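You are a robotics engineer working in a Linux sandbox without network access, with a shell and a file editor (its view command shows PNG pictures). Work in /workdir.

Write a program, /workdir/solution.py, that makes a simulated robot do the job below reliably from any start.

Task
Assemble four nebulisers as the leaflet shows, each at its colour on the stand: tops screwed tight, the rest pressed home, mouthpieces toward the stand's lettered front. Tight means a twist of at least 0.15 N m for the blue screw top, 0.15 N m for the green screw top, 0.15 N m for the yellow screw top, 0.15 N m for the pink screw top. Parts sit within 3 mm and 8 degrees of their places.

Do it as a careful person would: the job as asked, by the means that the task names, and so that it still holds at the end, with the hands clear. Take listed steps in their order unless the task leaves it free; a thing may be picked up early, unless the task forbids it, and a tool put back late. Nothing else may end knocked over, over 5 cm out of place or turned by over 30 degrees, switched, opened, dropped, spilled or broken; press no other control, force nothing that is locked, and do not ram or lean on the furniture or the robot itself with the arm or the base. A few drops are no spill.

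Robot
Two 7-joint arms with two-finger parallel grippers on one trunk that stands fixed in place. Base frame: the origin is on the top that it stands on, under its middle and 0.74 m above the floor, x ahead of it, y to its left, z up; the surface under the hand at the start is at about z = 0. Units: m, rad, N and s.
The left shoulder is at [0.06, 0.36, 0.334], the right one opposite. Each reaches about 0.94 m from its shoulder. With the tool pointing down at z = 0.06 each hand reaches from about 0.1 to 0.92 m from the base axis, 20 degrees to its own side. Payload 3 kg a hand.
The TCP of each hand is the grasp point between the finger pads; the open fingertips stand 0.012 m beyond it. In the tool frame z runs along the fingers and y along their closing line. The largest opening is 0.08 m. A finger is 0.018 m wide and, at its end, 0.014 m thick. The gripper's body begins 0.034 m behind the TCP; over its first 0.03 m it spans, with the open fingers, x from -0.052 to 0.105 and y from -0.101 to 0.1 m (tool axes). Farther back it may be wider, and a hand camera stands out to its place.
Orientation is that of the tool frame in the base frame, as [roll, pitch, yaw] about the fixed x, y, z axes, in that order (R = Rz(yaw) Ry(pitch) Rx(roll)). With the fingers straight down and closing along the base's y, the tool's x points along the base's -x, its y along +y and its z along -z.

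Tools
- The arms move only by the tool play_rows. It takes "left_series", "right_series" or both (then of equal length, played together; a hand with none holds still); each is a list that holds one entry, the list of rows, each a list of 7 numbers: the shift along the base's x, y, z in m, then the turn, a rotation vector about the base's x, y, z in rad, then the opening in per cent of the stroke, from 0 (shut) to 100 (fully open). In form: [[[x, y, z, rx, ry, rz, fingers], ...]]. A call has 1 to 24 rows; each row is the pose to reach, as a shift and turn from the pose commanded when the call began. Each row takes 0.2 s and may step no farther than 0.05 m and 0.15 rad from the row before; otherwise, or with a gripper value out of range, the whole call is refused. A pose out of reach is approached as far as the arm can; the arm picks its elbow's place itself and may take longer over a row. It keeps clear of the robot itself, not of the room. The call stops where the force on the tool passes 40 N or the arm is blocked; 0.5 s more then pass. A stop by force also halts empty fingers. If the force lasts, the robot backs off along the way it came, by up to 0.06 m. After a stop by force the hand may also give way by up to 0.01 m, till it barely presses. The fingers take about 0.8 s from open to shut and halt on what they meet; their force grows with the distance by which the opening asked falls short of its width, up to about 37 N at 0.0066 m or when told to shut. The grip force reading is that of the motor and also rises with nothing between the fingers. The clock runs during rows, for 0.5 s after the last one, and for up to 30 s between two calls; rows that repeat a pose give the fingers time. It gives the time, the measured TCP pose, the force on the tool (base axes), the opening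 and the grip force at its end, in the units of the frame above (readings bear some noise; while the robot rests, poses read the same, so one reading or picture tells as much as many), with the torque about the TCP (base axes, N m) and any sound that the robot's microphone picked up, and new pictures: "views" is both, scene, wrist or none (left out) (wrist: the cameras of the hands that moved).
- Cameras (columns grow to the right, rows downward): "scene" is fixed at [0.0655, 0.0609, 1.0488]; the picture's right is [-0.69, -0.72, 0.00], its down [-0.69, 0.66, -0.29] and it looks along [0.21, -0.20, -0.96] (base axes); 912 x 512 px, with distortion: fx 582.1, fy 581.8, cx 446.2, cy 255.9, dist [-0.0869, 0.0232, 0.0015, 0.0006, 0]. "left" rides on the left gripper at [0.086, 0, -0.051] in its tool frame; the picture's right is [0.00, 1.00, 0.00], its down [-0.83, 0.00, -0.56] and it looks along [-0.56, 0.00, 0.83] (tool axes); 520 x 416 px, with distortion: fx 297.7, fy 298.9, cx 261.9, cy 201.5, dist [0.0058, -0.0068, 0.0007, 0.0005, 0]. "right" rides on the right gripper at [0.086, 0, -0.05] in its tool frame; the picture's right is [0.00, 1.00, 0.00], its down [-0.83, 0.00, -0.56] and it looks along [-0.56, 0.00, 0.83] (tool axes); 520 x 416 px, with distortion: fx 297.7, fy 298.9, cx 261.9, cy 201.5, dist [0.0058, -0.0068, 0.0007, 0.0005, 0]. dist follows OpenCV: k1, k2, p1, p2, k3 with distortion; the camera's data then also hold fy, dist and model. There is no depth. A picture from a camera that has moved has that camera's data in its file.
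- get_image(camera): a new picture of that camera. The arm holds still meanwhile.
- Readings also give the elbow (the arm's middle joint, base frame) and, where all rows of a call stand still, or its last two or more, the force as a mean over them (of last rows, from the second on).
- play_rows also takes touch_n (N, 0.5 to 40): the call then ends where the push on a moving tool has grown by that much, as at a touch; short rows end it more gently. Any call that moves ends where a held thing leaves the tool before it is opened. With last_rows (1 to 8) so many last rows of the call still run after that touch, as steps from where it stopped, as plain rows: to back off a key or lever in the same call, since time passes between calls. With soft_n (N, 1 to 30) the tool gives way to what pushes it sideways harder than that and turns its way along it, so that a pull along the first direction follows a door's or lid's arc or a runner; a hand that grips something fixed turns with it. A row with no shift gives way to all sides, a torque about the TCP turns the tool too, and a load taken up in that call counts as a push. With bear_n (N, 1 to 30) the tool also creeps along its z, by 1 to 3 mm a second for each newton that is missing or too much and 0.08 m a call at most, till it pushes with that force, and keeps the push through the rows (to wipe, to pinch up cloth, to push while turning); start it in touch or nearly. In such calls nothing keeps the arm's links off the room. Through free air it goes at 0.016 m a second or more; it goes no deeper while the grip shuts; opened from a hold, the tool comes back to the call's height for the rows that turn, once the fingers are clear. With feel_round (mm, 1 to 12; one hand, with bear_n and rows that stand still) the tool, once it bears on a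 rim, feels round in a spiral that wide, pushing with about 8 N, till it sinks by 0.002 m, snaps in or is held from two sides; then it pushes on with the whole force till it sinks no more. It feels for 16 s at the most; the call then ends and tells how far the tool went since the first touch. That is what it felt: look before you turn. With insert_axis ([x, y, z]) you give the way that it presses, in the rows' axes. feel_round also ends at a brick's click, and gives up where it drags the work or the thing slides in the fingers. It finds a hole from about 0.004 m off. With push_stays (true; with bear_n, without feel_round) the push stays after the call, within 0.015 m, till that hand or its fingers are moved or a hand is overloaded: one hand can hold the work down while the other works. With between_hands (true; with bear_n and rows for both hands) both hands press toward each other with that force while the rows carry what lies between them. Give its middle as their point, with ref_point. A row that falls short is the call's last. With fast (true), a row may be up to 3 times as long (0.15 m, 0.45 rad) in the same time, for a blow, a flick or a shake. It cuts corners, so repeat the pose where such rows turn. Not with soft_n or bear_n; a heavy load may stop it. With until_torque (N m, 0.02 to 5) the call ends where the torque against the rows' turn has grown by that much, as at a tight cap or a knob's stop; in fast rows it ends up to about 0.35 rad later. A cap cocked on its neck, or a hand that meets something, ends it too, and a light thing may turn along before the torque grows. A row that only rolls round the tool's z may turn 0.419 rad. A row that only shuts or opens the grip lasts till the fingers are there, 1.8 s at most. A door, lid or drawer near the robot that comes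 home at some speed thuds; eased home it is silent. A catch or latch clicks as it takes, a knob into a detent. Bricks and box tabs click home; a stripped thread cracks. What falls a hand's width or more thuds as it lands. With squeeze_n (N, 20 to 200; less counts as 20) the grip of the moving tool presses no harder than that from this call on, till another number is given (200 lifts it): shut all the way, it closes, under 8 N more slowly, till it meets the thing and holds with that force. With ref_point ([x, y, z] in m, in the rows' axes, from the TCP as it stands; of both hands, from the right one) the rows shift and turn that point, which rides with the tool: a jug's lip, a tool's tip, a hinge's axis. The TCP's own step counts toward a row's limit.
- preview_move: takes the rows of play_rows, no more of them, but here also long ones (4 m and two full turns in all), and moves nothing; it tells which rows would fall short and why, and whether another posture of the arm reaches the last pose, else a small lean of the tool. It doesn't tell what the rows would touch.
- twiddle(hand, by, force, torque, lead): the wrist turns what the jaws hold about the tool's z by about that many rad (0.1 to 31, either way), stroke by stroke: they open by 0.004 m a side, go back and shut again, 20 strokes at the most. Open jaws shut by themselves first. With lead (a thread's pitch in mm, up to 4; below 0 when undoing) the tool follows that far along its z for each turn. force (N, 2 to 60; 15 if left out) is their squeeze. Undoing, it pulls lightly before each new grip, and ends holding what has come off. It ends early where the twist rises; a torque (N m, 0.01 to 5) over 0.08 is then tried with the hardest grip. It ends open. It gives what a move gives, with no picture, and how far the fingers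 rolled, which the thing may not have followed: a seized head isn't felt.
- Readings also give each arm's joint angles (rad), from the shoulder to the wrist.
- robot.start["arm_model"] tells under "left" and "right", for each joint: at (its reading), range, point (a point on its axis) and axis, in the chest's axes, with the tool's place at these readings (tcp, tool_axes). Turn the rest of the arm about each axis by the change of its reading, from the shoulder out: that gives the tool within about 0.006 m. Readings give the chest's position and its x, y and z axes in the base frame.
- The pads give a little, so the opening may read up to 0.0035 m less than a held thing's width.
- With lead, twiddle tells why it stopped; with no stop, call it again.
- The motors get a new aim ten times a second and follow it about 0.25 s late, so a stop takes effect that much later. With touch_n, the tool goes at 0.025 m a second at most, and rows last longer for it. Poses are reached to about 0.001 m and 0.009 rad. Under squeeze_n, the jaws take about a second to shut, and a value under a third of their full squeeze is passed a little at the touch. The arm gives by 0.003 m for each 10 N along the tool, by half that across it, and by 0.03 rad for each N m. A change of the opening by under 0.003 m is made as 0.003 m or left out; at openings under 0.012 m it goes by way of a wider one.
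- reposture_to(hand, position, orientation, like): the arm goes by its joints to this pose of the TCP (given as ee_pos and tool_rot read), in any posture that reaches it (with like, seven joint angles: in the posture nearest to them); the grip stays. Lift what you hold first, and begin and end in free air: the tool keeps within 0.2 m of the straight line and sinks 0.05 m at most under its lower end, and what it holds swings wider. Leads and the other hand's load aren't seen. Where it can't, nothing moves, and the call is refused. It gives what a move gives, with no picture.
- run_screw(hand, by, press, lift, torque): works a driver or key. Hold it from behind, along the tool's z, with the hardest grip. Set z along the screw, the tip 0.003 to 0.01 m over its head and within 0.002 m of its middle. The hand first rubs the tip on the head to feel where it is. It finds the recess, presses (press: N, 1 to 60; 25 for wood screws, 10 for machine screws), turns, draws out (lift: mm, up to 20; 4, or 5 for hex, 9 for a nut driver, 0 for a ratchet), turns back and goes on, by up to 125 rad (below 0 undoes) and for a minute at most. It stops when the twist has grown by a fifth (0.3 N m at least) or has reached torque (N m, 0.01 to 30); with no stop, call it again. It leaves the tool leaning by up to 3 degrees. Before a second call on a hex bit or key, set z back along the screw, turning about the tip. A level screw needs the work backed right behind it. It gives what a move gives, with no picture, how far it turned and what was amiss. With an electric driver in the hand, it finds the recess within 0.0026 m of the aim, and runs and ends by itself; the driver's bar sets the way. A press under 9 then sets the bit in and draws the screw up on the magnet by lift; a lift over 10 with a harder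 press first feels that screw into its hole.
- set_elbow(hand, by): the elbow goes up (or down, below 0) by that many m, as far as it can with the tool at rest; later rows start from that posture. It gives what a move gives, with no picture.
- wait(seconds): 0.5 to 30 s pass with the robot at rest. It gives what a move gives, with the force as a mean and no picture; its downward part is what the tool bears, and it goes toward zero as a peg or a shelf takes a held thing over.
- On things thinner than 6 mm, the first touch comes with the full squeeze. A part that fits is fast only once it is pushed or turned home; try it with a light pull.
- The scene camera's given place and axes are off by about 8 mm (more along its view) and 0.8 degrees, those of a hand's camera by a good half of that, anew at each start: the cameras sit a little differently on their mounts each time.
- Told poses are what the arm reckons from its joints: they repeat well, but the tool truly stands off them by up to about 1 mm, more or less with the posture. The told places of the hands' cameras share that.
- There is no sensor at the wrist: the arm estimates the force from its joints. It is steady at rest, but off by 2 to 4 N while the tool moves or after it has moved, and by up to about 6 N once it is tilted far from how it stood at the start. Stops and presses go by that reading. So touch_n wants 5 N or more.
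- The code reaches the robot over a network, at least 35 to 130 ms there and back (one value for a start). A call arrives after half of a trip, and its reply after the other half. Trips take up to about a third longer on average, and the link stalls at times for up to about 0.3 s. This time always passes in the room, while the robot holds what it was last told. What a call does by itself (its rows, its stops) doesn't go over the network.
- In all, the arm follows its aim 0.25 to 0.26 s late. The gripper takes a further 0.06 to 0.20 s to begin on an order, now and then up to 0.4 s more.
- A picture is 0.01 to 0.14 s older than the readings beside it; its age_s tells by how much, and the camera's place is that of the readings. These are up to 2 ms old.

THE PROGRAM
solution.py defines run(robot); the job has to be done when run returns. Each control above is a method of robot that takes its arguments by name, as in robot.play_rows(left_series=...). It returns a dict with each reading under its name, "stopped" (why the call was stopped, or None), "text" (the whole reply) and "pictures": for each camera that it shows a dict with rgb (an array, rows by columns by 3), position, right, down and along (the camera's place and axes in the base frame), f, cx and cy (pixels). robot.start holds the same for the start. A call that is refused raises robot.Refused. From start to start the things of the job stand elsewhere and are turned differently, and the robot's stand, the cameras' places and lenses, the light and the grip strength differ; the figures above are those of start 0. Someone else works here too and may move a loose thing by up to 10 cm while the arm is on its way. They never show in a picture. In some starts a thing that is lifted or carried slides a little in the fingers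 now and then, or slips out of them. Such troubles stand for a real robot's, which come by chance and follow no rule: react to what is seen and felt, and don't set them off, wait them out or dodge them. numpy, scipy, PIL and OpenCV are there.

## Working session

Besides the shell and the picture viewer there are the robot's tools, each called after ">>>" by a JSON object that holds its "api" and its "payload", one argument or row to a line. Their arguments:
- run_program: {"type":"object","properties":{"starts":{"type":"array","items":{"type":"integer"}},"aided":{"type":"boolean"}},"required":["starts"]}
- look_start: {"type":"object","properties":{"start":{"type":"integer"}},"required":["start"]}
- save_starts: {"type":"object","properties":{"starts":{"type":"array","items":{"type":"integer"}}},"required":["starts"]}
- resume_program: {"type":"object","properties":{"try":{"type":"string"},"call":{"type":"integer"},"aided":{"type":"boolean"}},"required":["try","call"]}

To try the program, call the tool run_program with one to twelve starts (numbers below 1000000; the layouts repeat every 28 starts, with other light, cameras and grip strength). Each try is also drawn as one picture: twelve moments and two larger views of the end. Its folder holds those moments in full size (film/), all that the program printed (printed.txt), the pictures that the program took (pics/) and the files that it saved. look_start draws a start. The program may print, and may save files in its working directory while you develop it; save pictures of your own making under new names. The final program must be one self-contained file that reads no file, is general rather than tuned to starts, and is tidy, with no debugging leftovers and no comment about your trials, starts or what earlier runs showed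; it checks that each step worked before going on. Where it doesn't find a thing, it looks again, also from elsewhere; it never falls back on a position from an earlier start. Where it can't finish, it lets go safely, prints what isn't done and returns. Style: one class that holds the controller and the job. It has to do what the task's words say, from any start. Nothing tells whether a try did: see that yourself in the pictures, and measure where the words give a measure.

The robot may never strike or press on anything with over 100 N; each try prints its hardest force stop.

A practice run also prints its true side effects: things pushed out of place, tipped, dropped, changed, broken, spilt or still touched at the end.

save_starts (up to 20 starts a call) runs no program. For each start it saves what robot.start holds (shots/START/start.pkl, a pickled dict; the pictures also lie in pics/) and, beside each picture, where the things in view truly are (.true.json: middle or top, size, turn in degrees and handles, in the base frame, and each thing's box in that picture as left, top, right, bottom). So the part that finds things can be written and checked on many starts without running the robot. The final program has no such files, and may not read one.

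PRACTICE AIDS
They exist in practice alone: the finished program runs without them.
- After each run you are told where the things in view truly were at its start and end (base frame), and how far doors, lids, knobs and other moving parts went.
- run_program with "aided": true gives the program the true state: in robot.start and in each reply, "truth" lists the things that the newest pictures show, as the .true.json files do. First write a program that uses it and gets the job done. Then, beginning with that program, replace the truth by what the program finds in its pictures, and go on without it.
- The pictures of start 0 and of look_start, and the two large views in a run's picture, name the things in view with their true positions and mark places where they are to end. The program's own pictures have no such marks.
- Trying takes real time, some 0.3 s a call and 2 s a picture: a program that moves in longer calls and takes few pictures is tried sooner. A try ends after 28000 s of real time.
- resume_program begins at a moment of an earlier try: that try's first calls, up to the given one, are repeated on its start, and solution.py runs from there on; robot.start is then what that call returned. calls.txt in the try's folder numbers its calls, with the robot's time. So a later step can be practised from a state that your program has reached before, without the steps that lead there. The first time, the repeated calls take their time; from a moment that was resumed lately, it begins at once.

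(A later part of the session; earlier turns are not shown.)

```bash
cd /workdir && cat src/20_motion.py
```

```text
    # ---- Kinematics ----

    @staticmethod
    def frames(hand, q):
        """Places and axes of an arm's links, for one posture or many."""
        q = np.asarray(q) * JOINT_SIGN[hand]
        shoulder = turn("z", q[..., 0]) @ turn("y", q[..., 1])
        upper = shoulder @ turn("z", q[..., 2])
        fore = upper @ turn("y", q[..., 3]) @ turn("z", q[..., 4])
        last = fore @ turn("y", q[..., 5])
        elbow = SHOULDER[hand] + upper @ UPPER_ARM
        wrist = elbow + upper @ turn("y", q[..., 3]) @ FOREARM
        return Record(shoulder=shoulder, upper=upper, fore=fore, elbow=elbow, wrist=wrist,
                      p=wrist + last @ WRIST_TO_TCP, R=last @ turn("z", q[..., 6]))

    def solutions(self, hand, p, R):
        """The postures that reach a pose, sampled along the last joint's range."""
        low, high = self.limits[hand]
        q7 = np.linspace(low[6], high[6], 96) * JOINT_SIGN[hand][6]
        last = R @ turn("z", -q7)
        reach = p - last @ WRIST_TO_TCP - SHOULDER[hand]
        a, b = length(UPPER_ARM), length(FOREARM)
        bend = (length(reach) ** 2 - a * a - b * b) / (2 * a * b)
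        q4 = (np.arccos(np.clip(bend, -1, 1)) + np.arctan2(UPPER_ARM[0], UPPER_ARM[2])
              - np.arctan2(FOREARM[0], FOREARM[2]))
        in_fore = turn("y", -q4) @ UPPER_ARM + FOREARM
        in_last = np.einsum("nij,ni->nj", last, reach)
        flex = in_fore[:, 2] / np.hypot(in_last[:, 0], in_last[:, 2])
        found = []
        for sign6 in (1, -1):
            q6 = sign6 * np.arccos(np.clip(flex, -1, 1)) - np.arctan2(in_last[:, 0], in_last[:, 2])
            q6 = (q6 + 1.8) % (2 * np.pi) - 1.8
            seen = np.einsum("nij,nj->ni", turn("y", q6), in_last)
            q5 = np.angle((in_fore[:, 0] + 1j * in_fore[:, 1]) * (seen[:, 0] - 1j * seen[:, 1]))
            upper = last @ turn("y", -q6) @ turn("z", -q5) @ turn("y", -q4)
            for sign2 in (1, -1):
                q1 = np.arctan2(sign2 * upper[:, 1, 2], sign2 * upper[:, 0, 2])
                q2 = sign2 * np.arccos(np.clip(upper[:, 2, 2], -1, 1))
                q3 = np.arctan2(sign2 * upper[:, 2, 1], -sign2 * upper[:, 2, 0])
                q = np.stack([q1, q2, q3, q4, q5, q6, q7], 1) * JOINT_SIGN[hand]
                found.append(q[(abs(bend) < 1) & (abs(flex) < 1)])
        found = np.vstack(found)
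        return found[((found > low + 0.02) & (found < high - 0.02)).all(1)]

    # ---- Clearances ----

    def links(self, hand, q):
        """Balls round an arm: those at its root, along its middle and at its end."""
        f = self.frames(hand, q)
        root = SHOULDER[hand] + 0 * f.p
        y2, y3, y5 = f.shoulder[..., 1], f.upper[..., 1], -SIDE[hand] * f.fore[..., 1]
        z3, z5, y7, z7 = f.upper[..., 2], f.fore[..., 2], f.R[..., 1], f.R[..., 2]
        groups = (
            [(root - drop * UP, r) for drop, r in
             ((0.31, 0.075), (0.25, 0.068), (0.19, 0.06), (0.13, 0.06), (0.07, 0.06))]
            + [(root + s * y2, 0.057) for s in (-0.06, 0, 0.06)]
            + [(root + s * z3, 0.058) for s in (0.08, 0.15, 0.22)],
            [(f.elbow + s * y3, 0.06) for s in (-0.055, 0.055)]
            + [(f.wrist - s * z5, 0.058) for s in (0.3, 0.22)],
            [(f.wrist - 0.14 * z5 + 0.07 * y5, 0.028), (f.wrist - 0.07 * z5 + 0.08 * y5, 0.028)]
            + [(f.wrist + s * y5, 0.05) for s in (0, 0.07)]
            + [(f.p - s * z7, 0.047) for s in (0.245, 0.19, 0.135)])
        gripper = ([(f.p - 0.065 * z7 + s * y7, 0.034) for s in (-0.075, -0.025, 0.025, 0.075)]
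                   + [(f.p + f.R @ [0.088, 0, -0.062], 0.022), (f.p + f.R @ [-0.035, 0, -0.065], 0.025),
                      (f.p - 0.005 * z7, 0.02)])
        return [np.stack([np.concatenate([c, np.full(c.shape[:-1] + (1,), r)], -1) for c, r in group], -2)
                for group in (*groups, gripper)]

    def own_gap(self, hand, q):
        """How much farther an arm is than it has to be from itself, the mast and the resting arm."""
        root, middle, end, gripper = self.links(hand, q)
        far = np.concatenate([end, gripper], -2)
        apart = length(far[..., :, None, :3] - root[..., None, :, :3]) - far[..., 3:] - root[..., None, :, 3]
        moving, other = np.concatenate([middle, far], -2), np.vstack(self.links(OTHER[hand], self.rest[OTHER[hand]]))
        return np.minimum.reduce([apart.min(axis=(-2, -1)) - 0.025, ball_gaps(moving, MAST) - 0.007,
                                  ball_gaps(moving, other) - 0.035])

    def arm_gap(self, hand, q, room):
        """Gap between an arm's links and the table, the wall and what stands about."""
        moving = np.concatenate(self.links(hand, q)[1:3], -2)
        bounds = np.minimum(moving[..., 2], self.wall_gap(moving)) - moving[..., 3]
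        return np.minimum(bounds.min(-1), ball_gaps(moving, room[room[:, 2] > 0.05][::2]) - 0.005)

    @staticmethod
    def hand_boxes(opening):
        finger = FINGER_BOXES + [0, opening / 2, 0]
        boxes = np.vstack([HAND_BOXES, finger, finger * [1, -1, 1]])
        return boxes.mean(1), abs(boxes[:, 1] - boxes[:, 0]) / 2

    def hand_gap(self, p, R, opening, room, load=None):
        """Gap between the gripper at one pose, with its load (balls), and the room."""
        middle, half = self.hand_boxes(opening)
        near = room[length(room[:, :3] - (p - 0.05 * R[:, 2])) < 0.15]
        corners = p + (middle + CORNERS[:, None] * half) @ R.T
        heights = corners[..., 2].min(0)
        gap = min(0.04, heights.min(), heights[:len(HAND_BOXES)].min() - TRAY_FLOOR, self.wall_gap(corners).min())
        if len(near):
            near = np.column_stack([(near[:, :3] - p) @ R, near[:, 3]])
            out = abs(near[:, None, :3] - middle) - half
            apart = length(np.maximum(out, 0)) + np.minimum(out.max(-1), 0) - near[:, 3:]
            gap = min(gap, apart.min(), 1 if load is None else ball_gaps(load, near))
        if load is not None:
            gap = min(gap, (p[2] + load[:, :3] @ R[2]).min())
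        return gap

    # ---- Planning ----

    def postures(self, hand, p, R, room):
        """The clear postures for a pose, and how awkward each one is."""
        q = self.solutions(hand, p, R)
        if not len(q):
            return q, np.zeros(0)
        low, high = self.limits[hand]
        own, arm = self.own_gap(hand, q), self.arm_gap(hand, q, room)
        slack = np.minimum(q - low, high - q) / [0.4, 0.4, 0.4, 0.12, 0.4, 0.3, 0.3]
        cost = (3 * (np.maximum(0, 1 - slack) ** 2).sum(1) + 6 * np.maximum(0, 1 - own / 0.03) ** 2
                + 4 * np.maximum(0, 1 - arm / 0.03) ** 2 + 0.12 * (q[:, [0, 2, 4]] ** 2).sum(1)
                + 3 * np.maximum(0, 1 - q[:, 3] / 2.0) + 3 * (0.66 - self.frames(hand, q).elbow[:, 2]))
        clear = (own > 0.002) & (arm > 0.005)
        return q[clear], cost[clear]

    def chain(self, hand, poses, room, start=None):
        """Cost and first posture of the best way through poses that needs no change of posture."""
        later, total = None, None
        for p, R in reversed(poses):
            q, cost = self.postures(hand, p, R, room)
            cost = cost / len(poses)
            if later is not None and len(q):
                step = q[:, None] - later
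                swing = length(step[..., :6])
                step_cost = np.where((swing < 1.1) & (abs(step[..., 6]) < 2.6), 2 * swing ** 2, np.inf)
                cost = cost + (step_cost + total).min(1)
            if not np.isfinite(cost).any():
                return np.inf, None
            later, total = q, cost
        if start is None:
            total = total + 0.15 * length(later - self.joints(hand))
        else:
            total = total + 0.3 * (np.square(later - start) @ [0.3, 1, 0.3, 1, 1, 1, 0.2])
        return total.min(), later[np.argmin(total)]

    def leg_gaps(self, hand, q, room):
        """For each posture, the gap to the robot itself and the gap to the room."""
        f = self.frames(hand, q)
        load = self.load(hand)
        gripper = [self.hand_gap(p, R, self.width(hand), room, load) for p, R in zip(f.p, f.R)]
        return self.own_gap(hand, q), np.minimum(self.arm_gap(hand, q, room), gripper)

    def leg_clear(self, hand, first, second, room):
        """Whether moving the joints evenly from one posture to another is safe."""
        q = np.linspace(first, second, 4 + int(abs(second - first).max() / 0.05))
        p = self.frames(hand, q).p
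        if (p[:, 2].min() < min(p[0, 2], p[-1, 2]) - 0.035
                or length(p - np.linspace(p[0], p[-1], len(p))).max() > 0.15):
            return False
        own, gaps = self.leg_gaps(hand, q, room)
        from_start, to_end = length(p - p[0]), length(p - p[-1])
        wanted = np.minimum(0.022, np.minimum(gaps[0] + 0.15 * from_start, gaps[-1] + 0.15 * to_end))
        return own.min() > min(0.008, own[0], own[-1]) - 0.003 and (gaps > wanted - 0.003).all()

    def route(self, hand, goal, refused):
        """Postures from the present one to the goal, joined by safe legs other than the refused ones."""
        room = self.room()
        nodes = [self.joints(hand), goal]
        if not refused and self.leg_clear(hand, *nodes, room):
            return nodes
        ends = [self.frames(hand, q) for q in nodes]
        for q, f in zip(nodes[:2], ends):
            outward = (f.p - SHOULDER[hand]) * [1, 1, 0]
            outward *= max(0, 0.34 / length(outward) - 1)
            inward = np.array([min(0, 0.42 - f.p[0]), 0, 0])
            for shift in (0.05 * UP, 0.12 * UP, 0.05 * UP + outward + inward, 0.16 * UP + outward + inward):
                near, cost = self.postures(hand, f.p + shift, f.R, room)
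                if len(near):
                    nodes.append(near[np.argmin(cost + 4 * length(near - q))])
        for height in (0.2, 0.33):
            for x, y in ((0.38, 0.36), (0.36, 0.1), (0.3, 0.58)):
                near, cost = self.postures(hand, np.array([x, y * SIDE[hand], height]), DOWN, room)
                if len(near):
                    for roll in (nodes[0][6], goal[6]):
                        nodes.append(np.append(near[np.argmin(cost)][:6], roll))
        nodes += self.trail[hand]
        queue, done = [(0.0, 0.0, [0])], set()
        while queue:
            _, cost, way = heapq.heappop(queue)
            here = nodes[way[-1]]
            if way[-1] in done or (len(way) > 1 and not self.leg_clear(hand, nodes[way[-2]], here, room)):
                continue
            if way[-1] == 1:
                return [nodes[i] for i in way]
            done.add(way[-1])
            for i, q in enumerate(nodes):
                if i not in done and not any(length(a - here) + length(b - q) < 0.3 for a, b in refused):
                    further = cost + 0.5 + length(q - here)
                    heapq.heappush(queue, (further + length(goal - q), further, way + [i]))
        return None

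    # ---- Moving ----

    def call(self, control, **arguments):
        """Use one of the robot's controls and keep its readings."""
        self.now = getattr(self.robot, control)(**arguments)
        self.sounds += str(self.now.get("heard") or "")
        if self.held and "left the tool" in (self.now["stopped"] or ""):
            raise RuntimeError("a part slipped out of the fingers")
        return self.now["stopped"]

    def pose(self, hand):
        return (np.array(self.now[hand + "_ee_pos"]),
                Rotation.from_euler("xyz", self.now[hand + "_tool_rot"]).as_matrix())

    def joints(self, hand):
        return np.array(self.now[hand + "_joint angles"])

    def width(self, hand):
        return self.now[hand + "_grip_width"]

    def rows(self, hand, shift=(0, 0, 0), twist=(0, 0, 0), stride=0.03, still=1):
        """The arguments of one call that shifts and turns a hand evenly, then stands still."""
        change = np.concatenate([shift, twist])
        count = int(np.clip(np.ceil(max(length(shift) / stride, length(twist) / 0.14)), 1, 24 - still))
        shares = np.minimum(1, np.arange(1, count + still + 1) / count)
        fingers = 100 * float(self.opening[hand]) / STROKE
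        return {hand + "_series": [[(change * share).tolist() + [fingers] for share in shares]]}

    def play(self, hand, shift=(0, 0, 0), twist=(0, 0, 0), stride=0.03, still=1, **options):
        return self.call("play_rows", views="none", **self.rows(hand, shift, twist, stride, still), **options)

    def move(self, hand, p, R=None, within=0.003, stride=0.03):
        """Go straight to a pose through free air; tell whether the hand got there."""
        R = self.pose(hand)[1] if R is None else R
        for attempt in range(5):
            here, turned = self.pose(hand)
            shift, twist = p - here, rotvec(R @ turned.T)
            if attempt == 4 or (length(shift) < within and length(twist) < 0.006 + 8 * within):
                break
            if self.play(hand, shift, twist, stride):
                raise RuntimeError("the arm was stopped on its way")
        return length(shift) < max(within, 0.002) and length(twist) < 0.04

    def fingers(self, hand, opening):
        self.opening[hand] = float(np.clip(opening, 0, STROKE))
        self.play(hand, still=0)

    def reposture(self, hand, q):
        f = self.frames(hand, q)
        return self.call("reposture_to", hand=hand, position=f.p.tolist(), like=q.tolist(),
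                         orientation=Rotation.from_matrix(f.R).as_euler("xyz").tolist())

    def swing(self, hand, q, splits=3):
        """Move the joints evenly to a posture; a way that is refused is gone in short, straight pieces."""
        f, before = self.frames(hand, q), self.joints(hand)
        try:
            stopped = self.reposture(hand, q)
        except self.robot.Refused:
            if abs(q - before)[:6].max() < SHORT_LEG and abs(q - before)[6] < 2 * SHORT_LEG:
                return self.move(hand, f.p, f.R)
            return (splits > 0 and self.swing(hand, (before + q) / 2, splits - 1)
                    and self.leg_clear(hand, self.joints(hand), q, self.room()) and self.swing(hand, q, splits - 1))
        if stopped:
            self.bumps = np.vstack([self.bumps, *self.links(hand, self.joints(hand))[2:]])
            self.reposture(hand, before)
            raise RuntimeError("the arm was stopped on its way")
        self.trail[hand].append(before)
        return True

    def travel(self, hand, goal):
        """Take an arm to a posture, the other one resting; tell whether it got there."""
        other = OTHER[hand]
        if goal is not self.rest[hand] and length(self.joints(other) - self.rest[other]) > 0.3:
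            if not self.travel(other, self.rest[other]):
                return False
        refused = []
        for _ in range(6):
            way = self.route(hand, goal, refused)
            if way is None:
                break
            for before, q in zip(way, way[1:]):
                if length(self.joints(hand) - before) > 0.3 and not self.leg_clear(hand, self.joints(hand), q, self.room()):
                    break
                if not self.swing(hand, q):
                    refused.append((self.joints(hand), q))
                    break
            else:
                self.call("wait", seconds=0.5)
                return True
        return False
```

```bash
cd /workdir && cat src/30_fit.py src/40_find.py
```

```text
    # ---- Pictures ----

    def look(self, hand):
        """Take a picture with a hand's camera and split it into one signal for each colour."""
        picture = self.robot.get_image(camera=hand)["pictures"][hand]
        rgb = np.asarray(picture["rgb"], np.float32)
        dull = rgb[::4, ::4].reshape(-1, 3)
        dull = dull[(np.ptp(dull, axis=1) < 0.25 * dull.max(1)) & (dull.min(1) > 35) & (dull.max(1) < 245)]
        if len(dull) > 500:
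            self.casts[hand].append(np.median(dull / dull.mean(1, keepdims=True), axis=0))
        rgb = cv2.GaussianBlur(rgb / np.median(self.casts[hand], axis=0).astype(np.float32), (0, 0), 0.7)
        red, green, blue = cv2.split(rgb)
        chroma = (red - (green + blue) / 2 + 0.866j * (green - blue)).astype(np.complex64)
        signals, masks = {"white": rgb.mean(2)}, {}
        for colour, hue in HUES.items():
            own = chroma * np.complex64(np.exp(-1j * np.radians(hue)))
            signals[colour] = np.maximum(0, own.real - 0.9 * abs(own.imag))
            masks[colour] = (own.real > 0.14 * rgb.max(2) + 4) & (abs(own.imag) < 0.4 * own.real)
        p, R = self.pose(hand)
        left, _, right = np.linalg.svd(np.stack([picture[axis] for axis in ("right", "down", "along")], 1))
        return Record(hand=hand, p=p, R=R, opening=self.width(hand), signals=signals, masks=masks,
                      tint=chroma / (rgb.max(2) + 15), at=np.array(picture["position"]), axes=left @ right,
                      focus=np.array([picture["f"], picture.get("fy", picture["f"])]),
                      middle=np.array([picture["cx"], picture["cy"]]), dist=picture.get("dist", np.zeros(5)),
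                      held=[self.carried()] if self.held else [])

    def eye(self, view):
        """The calibrated place and axes of the camera that took a view."""
        lens = self.lens[view.hand]
        return view.at + view.axes @ lens[:3], view.axes @ spin(lens[3:6])

    def project(self, view, points):
        """Pixels (column, row) of points; those behind the camera land far outside."""
        at, axes = self.eye(view)
        lens = self.lens[view.hand]
        seen = (points - at) @ axes
        x, y = np.moveaxis(np.clip(seen[..., :2] / np.maximum(seen[..., 2:], 1e-4), -2, 2), -1, 0)
        k1, k2, p1, p2 = view.dist[:4]
        square = x * x + y * y
        gain = 1 + k1 * square + k2 * square ** 2 + 2 * (p1 * y + p2 * x)
        bent = np.stack([x * gain + p2 * square, y * gain + p1 * square], -1)
        return bent * view.focus * (1 + lens[6]) + view.middle + lens[7:9]

    def in_sight(self, view, points, pixels, border=3):
        """Which points lie in the picture and aren't behind the fingers."""
        size = view.signals["white"].shape[::-1]
        clear = ((pixels > border) & (pixels < np.subtract(size, border + 1))).all(-1)
        low = clear & (pixels[:, 1] > 0.62 * size[1])
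        start = (self.eye(view)[0] - view.p) @ view.R
        ray = (points[low] - view.p) @ view.R - start
        middle, half = self.hand_boxes(view.opening + 0.0045)
        half = half + 0.002
        sides = (np.stack([middle - half, middle + half])[:, None, -6:] - start) / (ray[:, None] + 1e-12)
        enter, leave = sides.min(0).max(-1), sides.max(0).min(-1)
        clear[low] = ~((enter < leave) & (enter < 0.99)).any(-1)
        return clear

    @staticmethod
    def sample(image, pixels):
        return ndimage.map_coordinates(image, [pixels[..., 1], pixels[..., 0]], order=1, mode="nearest")

    # ---- Fitting outlines ----

    def pieces(self, thing):
        """A thing's convex pieces with their colours; the stand has its labels and what is seated."""
        if thing.kind != "stand":
            return [(thing.colour, piece) for piece in SHAPES[thing.kind]]
        found = list(zip(COLOURS, SHAPES["stand"]))
        for kind, colour in self.seated:
            if kind != "cone":
                found += [(colour, piece + PEGS[colour] + (SEATS[kind] - SLAB_TOP) * UP) for piece in SHAPES[kind]]
        return found

    def hulls(self, view, thing):
        """For each piece of a thing that shows: its colour, and its outline in space and in the picture."""
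        found = []
        for colour, piece in self.pieces(thing):
            points = piece @ thing.R.T + thing.p
            pixels = self.project(view, points)
            corners = cv2.convexHull(pixels.astype(np.float32), returnPoints=False)[:, 0]
            if len(corners) > 2 and (abs(pixels - view.middle) < view.middle).all(1).any():
                found.append((colour, points[corners], pixels[corners]))
        return found

    @staticmethod
    def beyond(pixels, hull):
        """How far pixels lie outside a convex outline; negative inside."""
        if not ((pixels > hull.min(0) - 1) & (pixels < hull.max(0) + 1)).all(1).any():
            return np.ones(len(pixels))
        side = np.roll(hull, -1, 0) - hull
        normal = side[:, ::-1] * [1, -1] / (length(side)[:, None] + 1e-9)
        return (pixels @ normal.T - (hull * normal).sum(1)).max(1)

    def covers(self, view, thing, others):
        """Outlines of the pieces of other things that may hide a thing or merge with it."""
        at = self.eye(view)[0]
        depth = np.inf if thing.kind == "stand" else length(middle_of(thing) - at)
        return [hull for other in [*others, *view.held] if other is not thing
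                for colour, points, hull in self.hulls(view, other)
                if colour == thing.colour or length(points.mean(0) - at) < depth]

    def outline(self, view, thing, covers=()):
        """Visible points along a thing's outline: places, pixels, outward normals and colours."""
        hulls = self.hulls(view, thing)
        found, colours = [np.zeros((0, 7))], []
        for colour, points, pixels in hulls:
            if thing.colour not in (None, colour):
                continue
            side = np.roll(pixels, -1, 0) - pixels
            ends = np.cumsum(length(side))
            along = np.arange(1, ends[-1], max(2, ends[-1] / 120))
            k = np.searchsorted(ends, along)
            share = 1 - (ends[k] - along) / length(side[k])
            places = points[k] + share[:, None] * (points[(k + 1) % len(points)] - points[k])
            spots = self.project(view, places)
            normals = side[k, ::-1] * [1, -1] / length(side[k])[:, None]
            keep = self.in_sight(view, places, spots)
            for _, _, hull in hulls:
                if hull is not pixels:
                    keep &= self.beyond(spots + 0.4 * normals, hull) > 0
            for hull in covers:
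                keep &= (self.beyond(spots, hull) > 0.5) & (self.beyond(spots + 2 * normals, hull) > 0.5)
            found.append(np.column_stack([places, spots, normals])[keep])
            colours += [colour] * keep.sum()
        found = np.vstack(found)
        return found[:, :3], found[:, 3:5], found[:, 5:], np.array(colours)

    def edges(self, view, spots, normals, colours, reach):
        """How far out along each normal an edge of the right colour lies, and whether there is one."""
        steps = np.arange(-reach - 2, reach + 2.01, 0.5)
        lines = spots[:, None] + normals[:, None] * steps[:, None]
        values = np.zeros(lines.shape[:2])
        for colour in set(colours):
            values[colours == colour] = self.sample(view.signals[colour], lines[colours == colour])
        inner, outer = values[:, :-4], values[:, 4:]
        if "white" in set(colours):
            drop = np.maximum(inner - outer, 0.6 * (outer - inner))
        else:
            drop = (inner - outer) * np.clip(1.3 - 1.3 * outer / (inner + 1), 0.1, 1) ** (reach > 2.5)
        peaks = (drop[:, 1:-1] >= drop[:, :-2]) & (drop[:, 1:-1] > drop[:, 2:])
        steps = steps[2:-2]
        liking = np.sqrt(np.maximum(drop[:, 1:-1], 0)) * peaks / (1 + (steps[1:-1] / (reach + 1)) ** 2)
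        best = liking.argmax(1) + 1
        strength = drop[np.arange(len(drop)), best]
        weight = np.maximum(0, drop - 0.6 * strength[:, None]) * (abs(steps - steps[best][:, None]) < 1.6)
        return (weight @ steps) / (weight.sum(1) + 1e-9), (liking.max(1) > 0) & (strength > 4)

    def fit(self, views, thing, play, reach, others=(), axes=np.eye(3), rounds=6, swell=0.3, shake=0.0, lens=False):
        """A copy of a thing moved onto its edges in the views, with the share of them that agree.

        play is how far it may shift and turn about the axes, reach how far off it may be, swell by how
        many pixels all its edges may be biased, and shake how far each view may have been from its told
        place. With lens, the camera is calibrated as well.
        """
        fitted, views = Record(**vars(thing)), [Record(**vars(view)) for view in views]
        covers = [self.covers(view, thing, others) for view in views]
        hand = views[0].hand
        slack = 1e-9 + np.concatenate([play, LENS_PLAY if lens else [0] * 9 + [swell], [shake] * 3 * len(views)])
        state = np.zeros(len(slack))
        if lens:
            state[6:16] = self.lens[hand]
        for share in np.clip(np.linspace(1, -0.4, rounds), 0, 1) ** 1.5:
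            slopes, misses, weights, agreed = [], [], [], []
            for i, view in enumerate(views):
                places, spots, normals, colours = self.outline(view, fitted, covers[i])
                at, camera = self.eye(view)
                seen = (places - at) @ camera
                span = float(np.clip(np.round(share * reach * view.focus[0] / length(fitted.p - at)), 2, 24))
                miss, found = self.edges(view, spots, normals, colours, span)
                miss = miss - self.lens[view.hand][9] - (0 if lens else state[15])
                flat = normals * view.focus / seen[:, 2:]
                pull = np.column_stack([flat, -(flat * seen[:, :2]).sum(1) / seen[:, 2]])
                push = pull @ camera.T
                slope = np.zeros((len(miss), len(slack)))
                slope[:, :16] = np.column_stack([
                    push @ axes, np.cross(places - fitted.p, push) @ axes, -pull, np.cross(pull, seen),
                    (normals * (spots - view.middle)).sum(1), normals, np.ones(len(miss))])
                slope[:, 16 + 3 * i:19 + 3 * i] = -push
                slopes.append(slope * slack)
                misses.append(miss)
                weights.append(found / (1 + (miss / (0.35 * span)) ** 2) ** 2)
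                agreed.append(found & (abs(miss) < np.maximum(1, 0.0005 * view.focus[0] / seen[:, 2])))
            slopes, misses, weights = np.vstack(slopes), np.concatenate(misses), np.concatenate(weights)
            step = slack * np.linalg.solve(slopes.T * weights @ slopes + np.eye(len(slack)),
                                           slopes.T @ (weights * misses) - state / slack)
            state += step
            fitted.p, fitted.R = fitted.p + axes @ step[:3], spin(axes @ step[3:6]) @ fitted.R
            if lens:
                self.lens[hand] = state[6:16].copy()
            for view, shift in zip(views, step[16:].reshape(-1, 3)):
                view.at = view.at + shift
        fitted.seen = sum(map(len, agreed))
        fitted.score = sum(map(np.sum, agreed)) / (fitted.seen + 5)
        return fitted

    # ---- Finding things ----

    def plan(self, views, images, height):
        """Images of the views laid on a level plane; nan where a view doesn't show a cell."""
        points = (GRID + height * UP).reshape(-1, 3)
        layers = np.full((len(views), len(points)), np.nan, np.float32)
        for layer, view, image in zip(layers, views, images):
            near = np.flatnonzero(length(points - view.at) < 0.6)
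            pixels = self.project(view, points[near])
            shown = self.in_sight(view, points[near], pixels)
            column, row = np.round(pixels[shown]).astype(int).T
            layer[near[shown]] = image[row, column]
        return layers.reshape((len(views),) + GRID.shape[:2])

    def consensus(self, views, images, height):
        """The mean of the images on a level plane, played down where few views show a cell."""
        layers = self.plan(views, images, height)
        return np.nansum(layers, 0) / (np.isfinite(layers).sum(0) + 0.5)

    def hidden(self, view):
        """An image that is nan where known things show, and zero elsewhere."""
        image = np.zeros(view.signals["white"].shape, np.uint8)
        for thing in self.things():
            for _, _, hull in self.hulls(view, thing):
                cv2.fillConvexPoly(image, np.round(hull).astype(np.int32), 1)
        return np.where(cv2.dilate(image, np.ones((7, 7))), np.nan, 0)

    @staticmethod
    def peaks(score, least, most, apart):
        """The places of the highest peaks on the grid."""
        cells = np.argwhere((score == ndimage.maximum_filter(score, 3)) & (score > least))
        spots = []
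        for i, j in sorted(cells, key=lambda cell: -score[tuple(cell)]):
            if len(spots) < most and all(length(GRID[i, j] - spot) > apart for spot in spots):
                spots.append(GRID[i, j])
        return spots

    def labels(self, view):
        """Colours and places of the patches in a view that have about a label's size."""
        at, axes = self.eye(view)
        found = []
        for colour, mask in view.masks.items():
            _, _, stats, middles = cv2.connectedComponentsWithStats(mask.astype(np.uint8))
            for area, pixel in zip(stats[1:, 4], middles[1:]):
                ray = axes @ np.append((pixel - view.middle) / view.focus, 1)
                depth = (SLAB_TOP - at[2]) / ray[2]
                if depth > 0 and 0.00015 < area * depth ** 2 / view.focus.prod() / -ray[2] < 0.0008:
                    found.append((colour, at + depth * ray))
        return found

    def find_stand(self, views):
        """The stand as pairs of its labels suggest it and all its edges confirm it, or None."""
        guesses = []
        for view in views:
            for (one, here), (other, there) in combinations(self.labels(view), 2):
                apart = (PEGS[other] - PEGS[one])[0]
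                if one != other and abs(length(there - here) - abs(apart)) < 0.012:
                    along = (there - here) / apart
                    R = turn("z", np.arctan2(along[1], along[0]))
                    p = (here + there - R @ (label(one) + label(other)).mean(0)) / 2
                    guess = Record(kind="stand", colour=None, p=p, R=R)
                    guesses.append(self.fit([view], guess, [0.01, 0.01, 0.01, 0, 0, 0.1], 0.006))
        best = max(guesses, key=lambda guess: guess.score ** 3 * guess.seen, default=None)
        return moved(best, np.append(best.p[:2], SLAB_TOP), best.R) if best and best.score > 0.55 else None

    def find_leaflet(self, views):
        """Find the leaflet by its lower edge: a step to bright paper, as long as the sheet is wide."""
        layers = self.plan(views, [np.log(view.signals["white"] + 10) for view in views], 0)
        layers = np.clip(layers - np.roll(layers, 6, axis=1), -0.1, 0.4)
        step = np.nansum(layers, 0) / (np.isfinite(layers).sum(0) + 0.1) * ~self.on_slab(GRID, 0.03)
        sheet = np.where(abs(np.arange(-80, 81) * CELL) < LEAFLET_WIDTH / 2, 1, -2) * CELL / LEAFLET_WIDTH
        score = ndimage.correlate(step, np.tile(sheet / 3, (3, 1)), mode="constant")
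        if score.max() > 0.18:
            x, y, _ = GRID[np.unravel_index(score.argmax(), score.shape)]
            self.furnish(x - 4 * CELL, y, 0.015)

    def open_cells(self):
        """The cells of the grid that neither the robot nor the leaflet takes up."""
        x, y = GRID[..., 0], GRID[..., 1]
        free = length(GRID) > 0.07
        for shoulder in SHOULDER.values():
            free &= np.hypot(np.maximum(0, x - shoulder[0]), y - shoulder[1]) > 0.09
        return free & ((x < self.bay.x + 0.01) | (abs(y - self.bay.y) > LEAFLET_WIDTH / 2 + self.bay.doubt))

    def find_clutter(self, views):
        """Find the trays' rims, coloured things that are no parts, and level places."""
        free = self.open_cells()
        known = [self.hidden(view) for view in views]
        slopes = [abs(self.slope(view)) / (view.signals["white"] + 40) for view in views]
        rough = self.consensus(views, [np.minimum(1, slope / 0.5) + gone for slope, gone in zip(slopes, known)], 0.01)
        rims = np.zeros(rough.shape, np.uint8)
        lines = cv2.HoughLinesP(((rough > 0.5) & free).astype(np.uint8), 1, np.pi / 360, 30, None, 40, 6)
        for line in [] if lines is None else lines[:, 0].tolist():
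            cv2.line(rims, line[:2], line[2:], 1)
        found = [balls(GRID[rims > 0] + 0.011 * UP, 0.001)[::2]]
        tinted = [(abs(view.tint) > 0.22) + gone for view, gone in zip(views, known)]
        heap = free
        for height in (0.01, 0.028, 0.045):
            heap = ndimage.binary_opening(heap & (self.consensus(views, tinted, height) > 0.6), np.ones((7, 7)))
            found.append(balls(GRID[::4, ::4][heap[::4, ::4]] + height * UP, 0.005))
        self.clutter = np.vstack(found)
        plain = [(slope < 0.2) & (abs(view.tint) < 0.09) for view, slope in zip(views, slopes)]
        plain = ndimage.binary_closing(self.consensus(views, plain, 0.002) > 0.62) & (rims == 0) & free
        self.level = ndimage.distance_transform_edt(plain) * CELL > 0.028

    @staticmethod
    def slope(view):
        return cv2.Sobel(view.signals["white"], -1, 1, 0) + 1j * cv2.Sobel(view.signals["white"], -1, 0, 1)

    def rings(self, view, radius, height):
        """How much each pixel of a view from above looks like the middle of a colourless ring."""
        slope = self.slope(view)
        grain = slope ** 2 / (abs(slope) ** 2 + 400) * (abs(view.tint) < 0.15)
        radius *= view.focus[0] / (view.at[2] - height)
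        steps = np.arange(-int(radius) - 2, int(radius) + 3)
        spokes = steps + 1j * steps[:, None]
        ring = np.exp(-(abs(spokes) - radius) ** 2)
        ring = ring / ring.sum() * np.exp(2j * np.angle(spokes))
        return cv2.dilate(cv2.filter2D(grain.real, -1, ring.real) + cv2.filter2D(grain.imag, -1, ring.imag), None)

    def candidates(self, views, colour, fallen):
        """The places where parts of a colour may stand, or lie if fallen."""
        known = [self.hidden(view) for view in views]
        free = self.open_cells()
        if colour != "white":
            images = [ndimage.binary_fill_holes(view.masks[colour]) + gone for view, gone in zip(views, known)]
            score = ndimage.gaussian_filter(self.consensus(views, images, 0.016), 2)
            return self.peaks(score * free, 0.4, 8, 0.025)
        if fallen:
            images = [np.minimum(0.25, cv2.morphologyEx(np.log(view.signals["white"] + 20), cv2.MORPH_TOPHAT,
                                                        np.ones((21, 21)))) * (abs(view.tint) < 0.15) + gone
                      for view, gone in zip(views, known)]
            score = ndimage.grey_opening(self.consensus(views, images, 0.009), 3)
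            return self.peaks(ndimage.gaussian_filter(score, 1.5) * free, 0.03, 16, 0.025)
        score = sum(self.consensus(views, [self.rings(view, radius, height) + gone
                                           for view, gone in zip(views, known)], height)
                    for radius, height in ((0.0063, 0.038), (0.0107, 0.004)))
        return self.peaks(score * free, 0.5, 10, 0.015)

    def on_slab(self, points, margin=0.0):
        return (abs((points - self.stand.p) @ self.stand.R)[..., :2] < SLAB_HALF + margin).all(-1)

    def ground(self, spot):
        """The spot on the stand's slab, or else between the table's top and a tray's floor."""
        return np.append(spot[:2], SLAB_TOP if self.on_slab(spot) else 0.75 * TRAY_FLOOR)

    def guesses(self, views, kind, colour, spot, fallen, seeds=()):
        """The best fit of a part at a spot, upright or in its other ways of resting."""
        spot = self.ground(spot)
        views = [view for view in views if self.in_sight(view, spot[None], self.project(view, spot[None]), 8)[0]]
        views = sorted(views, key=lambda view: length(view.at - spot))[:5]
        if len(views) < 2:
            return []
        fits = [self.fit(views[:3], seed, [0.01, 0.01, 0.001, 0, 0, 0.2], 0.005, rounds=4) for seed in seeds
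                if (seed.kind, seed.colour) == (kind, colour) and length(middle_of(seed) - spot) < 0.04]
        for tilt, roll in np.radians(RESTS[kind]) if fallen else [(0, 0)]:
            turning = kind == "mouthpiece" or np.sin(tilt) > 0.1
            starts = [(spot, yaw, 0.008) for yaw in YAWS[::2]]
            if not turning:
                starts = ([(spot + 0.005 * side, 0, 0.008) for side in CIRCLE[::8]]
                          + [(spot + by * UP, 0, 0.003) for by in (-0.003, 0.001)])
            for start, yaw, reach in starts:
                guess = resting(kind, colour, start, turn("z", yaw) @ turn("y", tilt) @ turn("z", roll))
                fits.append(self.fit(views[:3], guess, [0.01, 0.01, 0.001, 0, 0, 0.5 * turning], reach, rounds=4))
        play = [0.005, 0.005, 0.003, 0.2 * fallen, 0.2 * fallen, 0.2 * (fallen or kind == "mouthpiece")]
        for keep, reach, others in ((3 + 2 * fallen, 0.003 + 0.003 * fallen, ()), (1, 0.003, self.things())):
            fits = [self.fit(views, guess, play, reach, others, shake=SHAKE)
                    for guess in sorted(fits, key=lambda guess: -guess.score)[:keep]]
        best = fits[0]
        sunk = spot[2] - skin_of(best)[:, 2].min()
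        best.p = best.p + sunk * UP
        return [best] if abs(sunk) < 0.008 else []

    def missing(self):
        """Kinds and colours of the parts that are neither seated nor found."""
        wanted = [(kind, "white" if kind == "cone" else colour) for kind, colour in STEPS
                  if (kind, colour) not in self.seated]
        for part in self.parts:
            if (part.kind, part.colour) in wanted:
                wanted.remove((part.kind, part.colour))
        return wanted

    def find_parts(self, views, close=()):
        """Find the loose parts anew, first those that stand; return the spots that want a closer look."""
        lying = [part for part in self.parts if tilt_of(part) > 0.3]
        self.parts, doubts, every = [], [], [*views, *close]
        due = self.place_of(*STEPS[len(self.seated)])
        for colours in (COLOURS, ["white"]):
            for fallen, least in ((False, 0.6), (True, 0.5)):
                fits = []
                for colour in colours:
                    kinds = sorted({kind for kind, own in self.missing() if own == colour})
                    for spot in self.candidates(views, colour, fallen) if kinds else []:
                        for kind in kinds:
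                            fits += self.guesses(every, kind, colour, spot, False)
                            fits += self.guesses(every, kind, colour, spot, True, lying) if fallen else []
                    if fallen and colour == due.colour and due.kind in kinds:
                        fits.append(self.fit(every, due, [0.002, 0.002, 0.006, 0.1, 0.1, 0], 0.008, self.things(),
                                             shake=SHAKE))
                limit = len(doubts) + 2 + sum(colour in colours for _, colour in self.missing())
                for fit in sorted(fits, key=lambda fit: -fit.score):
                    middle = middle_of(fit)
                    taken = (fit.score > least and (fit.kind, fit.colour) in self.missing()
                             and all(length(middle - middle_of(part)) > 0.02 for part in self.parts))
                    if taken:
                        self.parts.append(fit)
                    unsure = fit.score > 0.3 if fallen else taken and fit.score < 0.66
                    if unsure and len(doubts) < limit and all(length(middle - spot) > 0.04 for spot in doubts):
                        doubts.append(middle)
        return doubts
```

```bash
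cd /workdir && cat src/50_survey.py src/60_ways.py
```

```text
    # ---- Looking round ----

    @staticmethod
    def aim(target, distance, yaw, pitch=0.0):
        """The pose in which a hand's camera faces a target; a pitch of zero looks straight down."""
        R = tool(yaw, CAMERA_LEAN - pitch)
        return target - R @ (distance * turn("y", -CAMERA_LEAN)[:, 2] + CAMERA_AT), R

    def visit(self, hand, poses):
        """A list of the view from the handiest of the poses, or an empty one."""
        room = self.room()
        ways = [self.chain(hand, [pose], room) for pose in poses if self.hand_gap(*pose, STROKE, room) > 0.015]
        for _, q in sorted(ways, key=lambda way: way[0])[:3]:
            if q is not None and self.travel(hand, q):
                return [self.look(hand)]
        return []

    def hands(self):
        """Both hands, the one that isn't resting first."""
        return sorted(SIDE, key=lambda hand: -length(self.joints(hand) - self.rest[hand]))

    def inspect(self, target, distance=0.22, hands=None):
        """Views of a point from three sides, by the nearer hand if it can."""
        views = []
        for hand in hands or sorted(SIDE, key=lambda hand: length(target - SHOULDER[hand])):
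            for away, pitch in ((distance, 0.08 / distance), (distance, -0.3), (1.4 * distance, 0.8)):
                for side in YAWS[::8]:
                    if len(views) < 3:
                        views += self.visit(hand, [self.aim(target, away, side + by, pitch)
                                                   for by in (0, 0.3, -0.3, 0.6, -0.6)])
        return views

    def survey(self, shift, height):
        """Views of the whole table from above."""
        views = []
        for hand in self.hands():
            self.fingers(hand, STROKE)
            for x, y in ((0.3, 0.02), (0.42, 0.22), (0.38, 0.46), (0.22, 0.48), (0.22, 0.22)):
                target = np.array([x + shift[0], (y + shift[1]) * SIDE[hand] - 0.05, 0])
                views += self.visit(hand, [self.aim(target, height, yaw) for yaw in YAWS[::2]])
        return views

    def calibrate(self, hand, views):
        """Calibrate a hand's camera on the stand's labels, seen from all round."""
        views = [view for view in views if view.hand == hand]
        heading = rotvec(self.stand.R)[2]
        for yaw in heading + YAWS[::6]:
            views += self.visit(hand, [(self.stand.p + 0.11 * UP, tool(yaw + by)) for by in (0.3, -0.3, 0)])
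        for yaw in heading + YAWS[6::12]:
            views += self.visit(hand, [self.aim(self.stand.p, 0.22, yaw + by) for by in (0, -0.5, 0.5)])
        for reach in (0.014, 0.002):
            stand = self.fit(views, self.stand, [0.01, 0.01, 0.0003, 0, 0, 0.05], reach, rounds=8, shake=SHAKE, lens=True)
            self.stand = moved(stand, np.append(stand.p[:2], SLAB_TOP), stand.R)
        if self.stand.score < 0.85:
            self.lens[hand] = np.zeros(10)
            raise RuntimeError("the stand's labels don't agree between the views")

    def regain_stand(self, hand):
        """Find the stand again from farther off."""
        views = self.inspect(self.stand.p, 0.38, [hand])
        stand = self.find_stand(views)
        if stand is None:
            raise RuntimeError("the stand is not to be seen")
        self.stand = self.fit(views, stand, [0.01, 0.01, 0.0003, 0, 0, 0.05], 0.006)

    def take_stock(self):
        """Find the stand and the parts, looking again from elsewhere for what is missing."""
        views, close = [], []
        for shift, height in (((0, 0), 0.36), ((-0.07, 0.12), 0.32), ((0.05, -0.1), 0.3)):
            views += self.survey(shift, height)
            stand = self.find_stand(views)
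            if stand is None:
                continue
            self.stand = stand
            self.find_leaflet(views)
            for hand in self.hands():
                if not self.lens[hand].any():
                    self.calibrate(hand, views)
            self.stand = self.fit(views, self.stand, [0.01, 0.01, 0.0003, 0, 0, 0.05], 0.006)
            doubts = self.find_parts(views, close)
            self.find_clutter(views)
            if doubts:
                close += [view for spot in doubts for view in self.inspect(spot)]
                self.find_parts(views, close)
                self.find_clutter(views)
            self.stale = False
            if not self.missing():
                return
        if self.stale:
            raise RuntimeError("the stand is not to be seen")

    # ---- Choosing how to take and put a part ----

    def dislike(self, hand, p, R):
        """The cost of a pose for being like those that have been tried in this step."""
        return sum(3 for own, at, axes in self.shunned
                   if own == hand and length(at - p) < 0.1 and np.trace(axes.T @ R) > 2.8)

    def handiest(self, hand, options, room, start=None):
        """Of the options (a pose each, with its opening, rise, retreat and cost), the cheapest that is clear."""
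        for option in options:
            wrist = option.p - WRIST_TO_TCP[2] * option.R[:, 2] - SHOULDER[hand]
            strain = max(0, 0.3 - length(wrist[:2]), length(wrist) - 0.66)
            option.cost += 15 * strain + self.dislike(hand, option.p, option.R)
        best, tries = None, 0
        for option in sorted(options, key=lambda option: option.cost):
            least = best.cost if best else np.inf
            if tries == 50 or least < option.cost + 0.8:
                break
            gap = self.hand_gap(option.p, option.R, option.opening, room)
            option.cost += 4 * max(0, 1 - gap / 0.006) ** 2
            poses = [(option.p + share * option.rise * UP, option.R) for share in (1, 0.5, 0)]
            between = [0.012 * UP, 0.028 * UP] + [-share * option.retreat * option.R[:, 2] for share in (0.4, 1)]
            if (gap > 0.0007 and option.cost + 0.8 < least and self.hand_gap(*poses[0], option.opening, room) > 0.004
                    and all(self.hand_gap(option.p + by, option.R, option.opening, room) > 0 for by in between)):
                tries += 1
                cost, option.q = self.chain(hand, poses, room, start)
                option.cost += cost
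                if option.cost < least:
                    best = option
        return best

    @staticmethod
    def takes(part, lean, askew):
        """Groups of poses in which a hand that leans so can take a part; one grip to a group."""
        axis = part.R[:, 2]
        if tilt_of(part) < 0.3:
            height, width = GRIPS[part.kind]
            if part.kind != "mouthpiece":
                # A hand that leans far may also take it with the fingertips alone.
                return [[Record(p=part.p + (height - back) * axis - back * R[:, 2], R=R, width=width)
                         for R in part.R @ tool(YAWS, lean)] for back in {0, 0.005 * (lean > 0.7)}]
            # Askew, the pads keep behind the spout so that they meet the round base.
            return [[Record(p=part.p + part.R @ [0, 0.012 * abs(by), height - 0.009 * abs(by)], width=width,
                            R=part.R @ tool(yaw + by, lean))] for yaw in YAWS[6::12] for by in {askew, -askew}]
        groups = []
        heading = np.arctan2(axis[1], axis[0])
        fingertip = 0.012 * np.cos(lean) + 0.009 * abs(np.sin(lean))
        for height, width in FALLEN_GRIPS[part.kind]:
            for yaws in [[heading], [heading + np.pi]] if axis[2] > -0.95 else [YAWS]:
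                for depth in (0.009, 0.006, 0.0035):
                    p = part.p + height * axis + (fingertip - depth) * UP
                    if p[2] - fingertip > skin_of(part)[:, 2].min() + 0.0015:
                        groups.append([Record(p=p, R=tool(yaw, lean), width=width) for yaw in yaws])
        return groups

    def way(self, part, leans, goals, askew=0.0):
        """The handiest way to take a part and to put it at one of the goals, or None.

        goals gives, for the part as it is held, the poses at which it may be put.
        """
        room, others = self.room(), self.room(without=part)
        best = None
        for lean in leans:
            awkward = 8 * (abs(lean) - abs(leans[0])) * (leans[0] == 0)
            if best and best.cost < awkward + 3:
                break
            for hand in SIDE:
                for group in self.takes(part, lean, askew):
                    for take in group:
                        take.opening, take.rise, take.retreat, take.cost = take.width + 0.012, 0.07, 0, awkward
                    take = self.handiest(hand, group, room)
                    if take and (not best or take.cost + 1 < best.cost):
                        held = moved(part, (part.p - take.p) @ take.R, take.R.T @ part.R)
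                        held.hand, held.width, held.lean = hand, take.width, lean
                        put = self.put(held, goals, others, take.q)
                        if put and (not best or take.cost + put.cost < best.cost):
                            best = Record(held=held, take=take, put=put, goals=goals, cost=take.cost + put.cost)
        return best

    @staticmethod
    def holding(held, goal):
        """The hand's pose that brings the held part to a goal."""
        R = goal.R @ held.R.T
        return goal.p - R @ held.p, R

    def put(self, held, goals, room, start):
        options = []
        for goal, rise, cost in goals(held):
            p, R = self.holding(held, goal)
            options.append(Record(p=p, R=R, opening=held.width + 0.008, rise=rise, retreat=RETREAT, cost=cost))
        return self.handiest(held.hand, options, room, start)

    def seat_goals(self, kind, colour, held):
        """The poses of a part that rests on its place, with the rise that clears all the stacks."""
        place = self.place_of(kind, colour)
        tallest = max([MOUTHS[kind]] + [skin_of(self.place_of(*step))[:, 2].max() for step in self.seated])
        p = place.p + (THREAD if kind == "top" else 0.001) * UP
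        return [(moved(place, p, place.R @ turn("z", yaw)), tallest + 0.018 - p[2], 0)
                for yaw in ([0] if kind == "mouthpiece" else YAWS)]

    def places(self, without=None):
        """Level spots with room round them, also when the nebulisers stand, and headings; the roomiest first."""
        room = np.vstack([self.room(without)] + [skin_of(self.place_of("top", colour)) for colour in COLOURS])
        room = room[room[:, 2] < 0.1]
        spots = GRID[::8, ::8][self.level[::8, ::8]]
        spots = spots[(abs(spots[:, 0] - 0.32) < 0.16) & (abs(spots[:, 1] - self.bay.y) < TABLE_HALF - 0.03)]
        rating = []
        for spot in spots:
            apart = length(room[:, :2] - spot[:2]) - room[:, 3]
            reach = min(length(spot[:2] - shoulder[:2]) for shoulder in SHOULDER.values())
            rating.append(min(0.12, apart[room[:, 2] > 0.02].min()) + 0.3 * min(0.06, apart.min())
                          + 0.5 * min(0, reach - 0.32) if apart.min() > 0.022 and reach > 0.26 else -1)
        chosen = []
        for i in np.argsort(rating)[::-1]:
            if rating[i] > 0.02 and len(chosen) < 12 and all(length(spots[i] - spot) > 0.06 for spot in chosen):
                chosen.append(spots[i])
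        return [(spot, heading) for spot in chosen for heading in YAWS[::2]]

    @staticmethod
    def table_goals(places, tilts, held):
        """The poses of a held part set down at the places (spot and heading), tipped to one of the tilts."""
        axis = tool(0, held.lean) @ held.R[:, 2]
        tipped = np.arctan2(axis[0], axis[2])
        goals = []
        for tilt, cost in tilts:
            for side in (1, -1):
                lean = held.lean + np.angle(np.exp(1j * (side * tilt - tipped)))
                if abs(lean) < 1.2 and (side * tipped >= 0 or abs(tipped) > 2.6):
                    goals += [(resting(held.kind, held.colour, spot, tool(heading + np.pi * (side < 0), lean) @ held.R),
                               0.06, cost + i / 60) for i, (spot, heading) in enumerate(places)]
        return goals

    def way_round(self, part):
        """A way to make a part easier to take: stand it up, lay it down or shift it."""
        tilt, room = tilt_of(part), self.room(without=part)
        places = self.places(without=part)
        gentle = (0, 0.25, -0.25, 0.45, -0.45, 0.6, -0.6, 0.75, 0.9, 1.05)
        steep = (0.93, 0.85, 0.75, -0.5, -0.4)
        if tilt < 0.3:
            goals = partial(self.table_goals, self.places(), [(0, 0)])
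            ways = (self.way(part, gentle, goals, askew) for askew in (0, 0.25, 0.45))
            return next(filter(None, ways), None)
        if tilt < 2.6:
            way = self.way(part, steep, partial(self.table_goals, places, STANDING))
            if way:
                return way
        # A part is laid down only where a hand can lean far enough to stand it up.
        leaning = partial(Record, opening=0.06, rise=0.07, retreat=0, cost=0)
        places = [(spot, heading) for spot, heading in places if any(
            self.handiest(hand, [leaning(p=spot + 0.025 * UP, R=tool(heading, 0.85))], room) for hand in SIDE)]
        if tilt < 2.6:
            return self.way(part, gentle, partial(self.table_goals, places, [(tilt, 0)]))
        lying = np.radians(RESTS[part.kind][0][0])
        return self.way(part, steep, partial(self.table_goals, places, [(lying + by, 9 * by) for by in (0, 0.2, 0.4)]))
```

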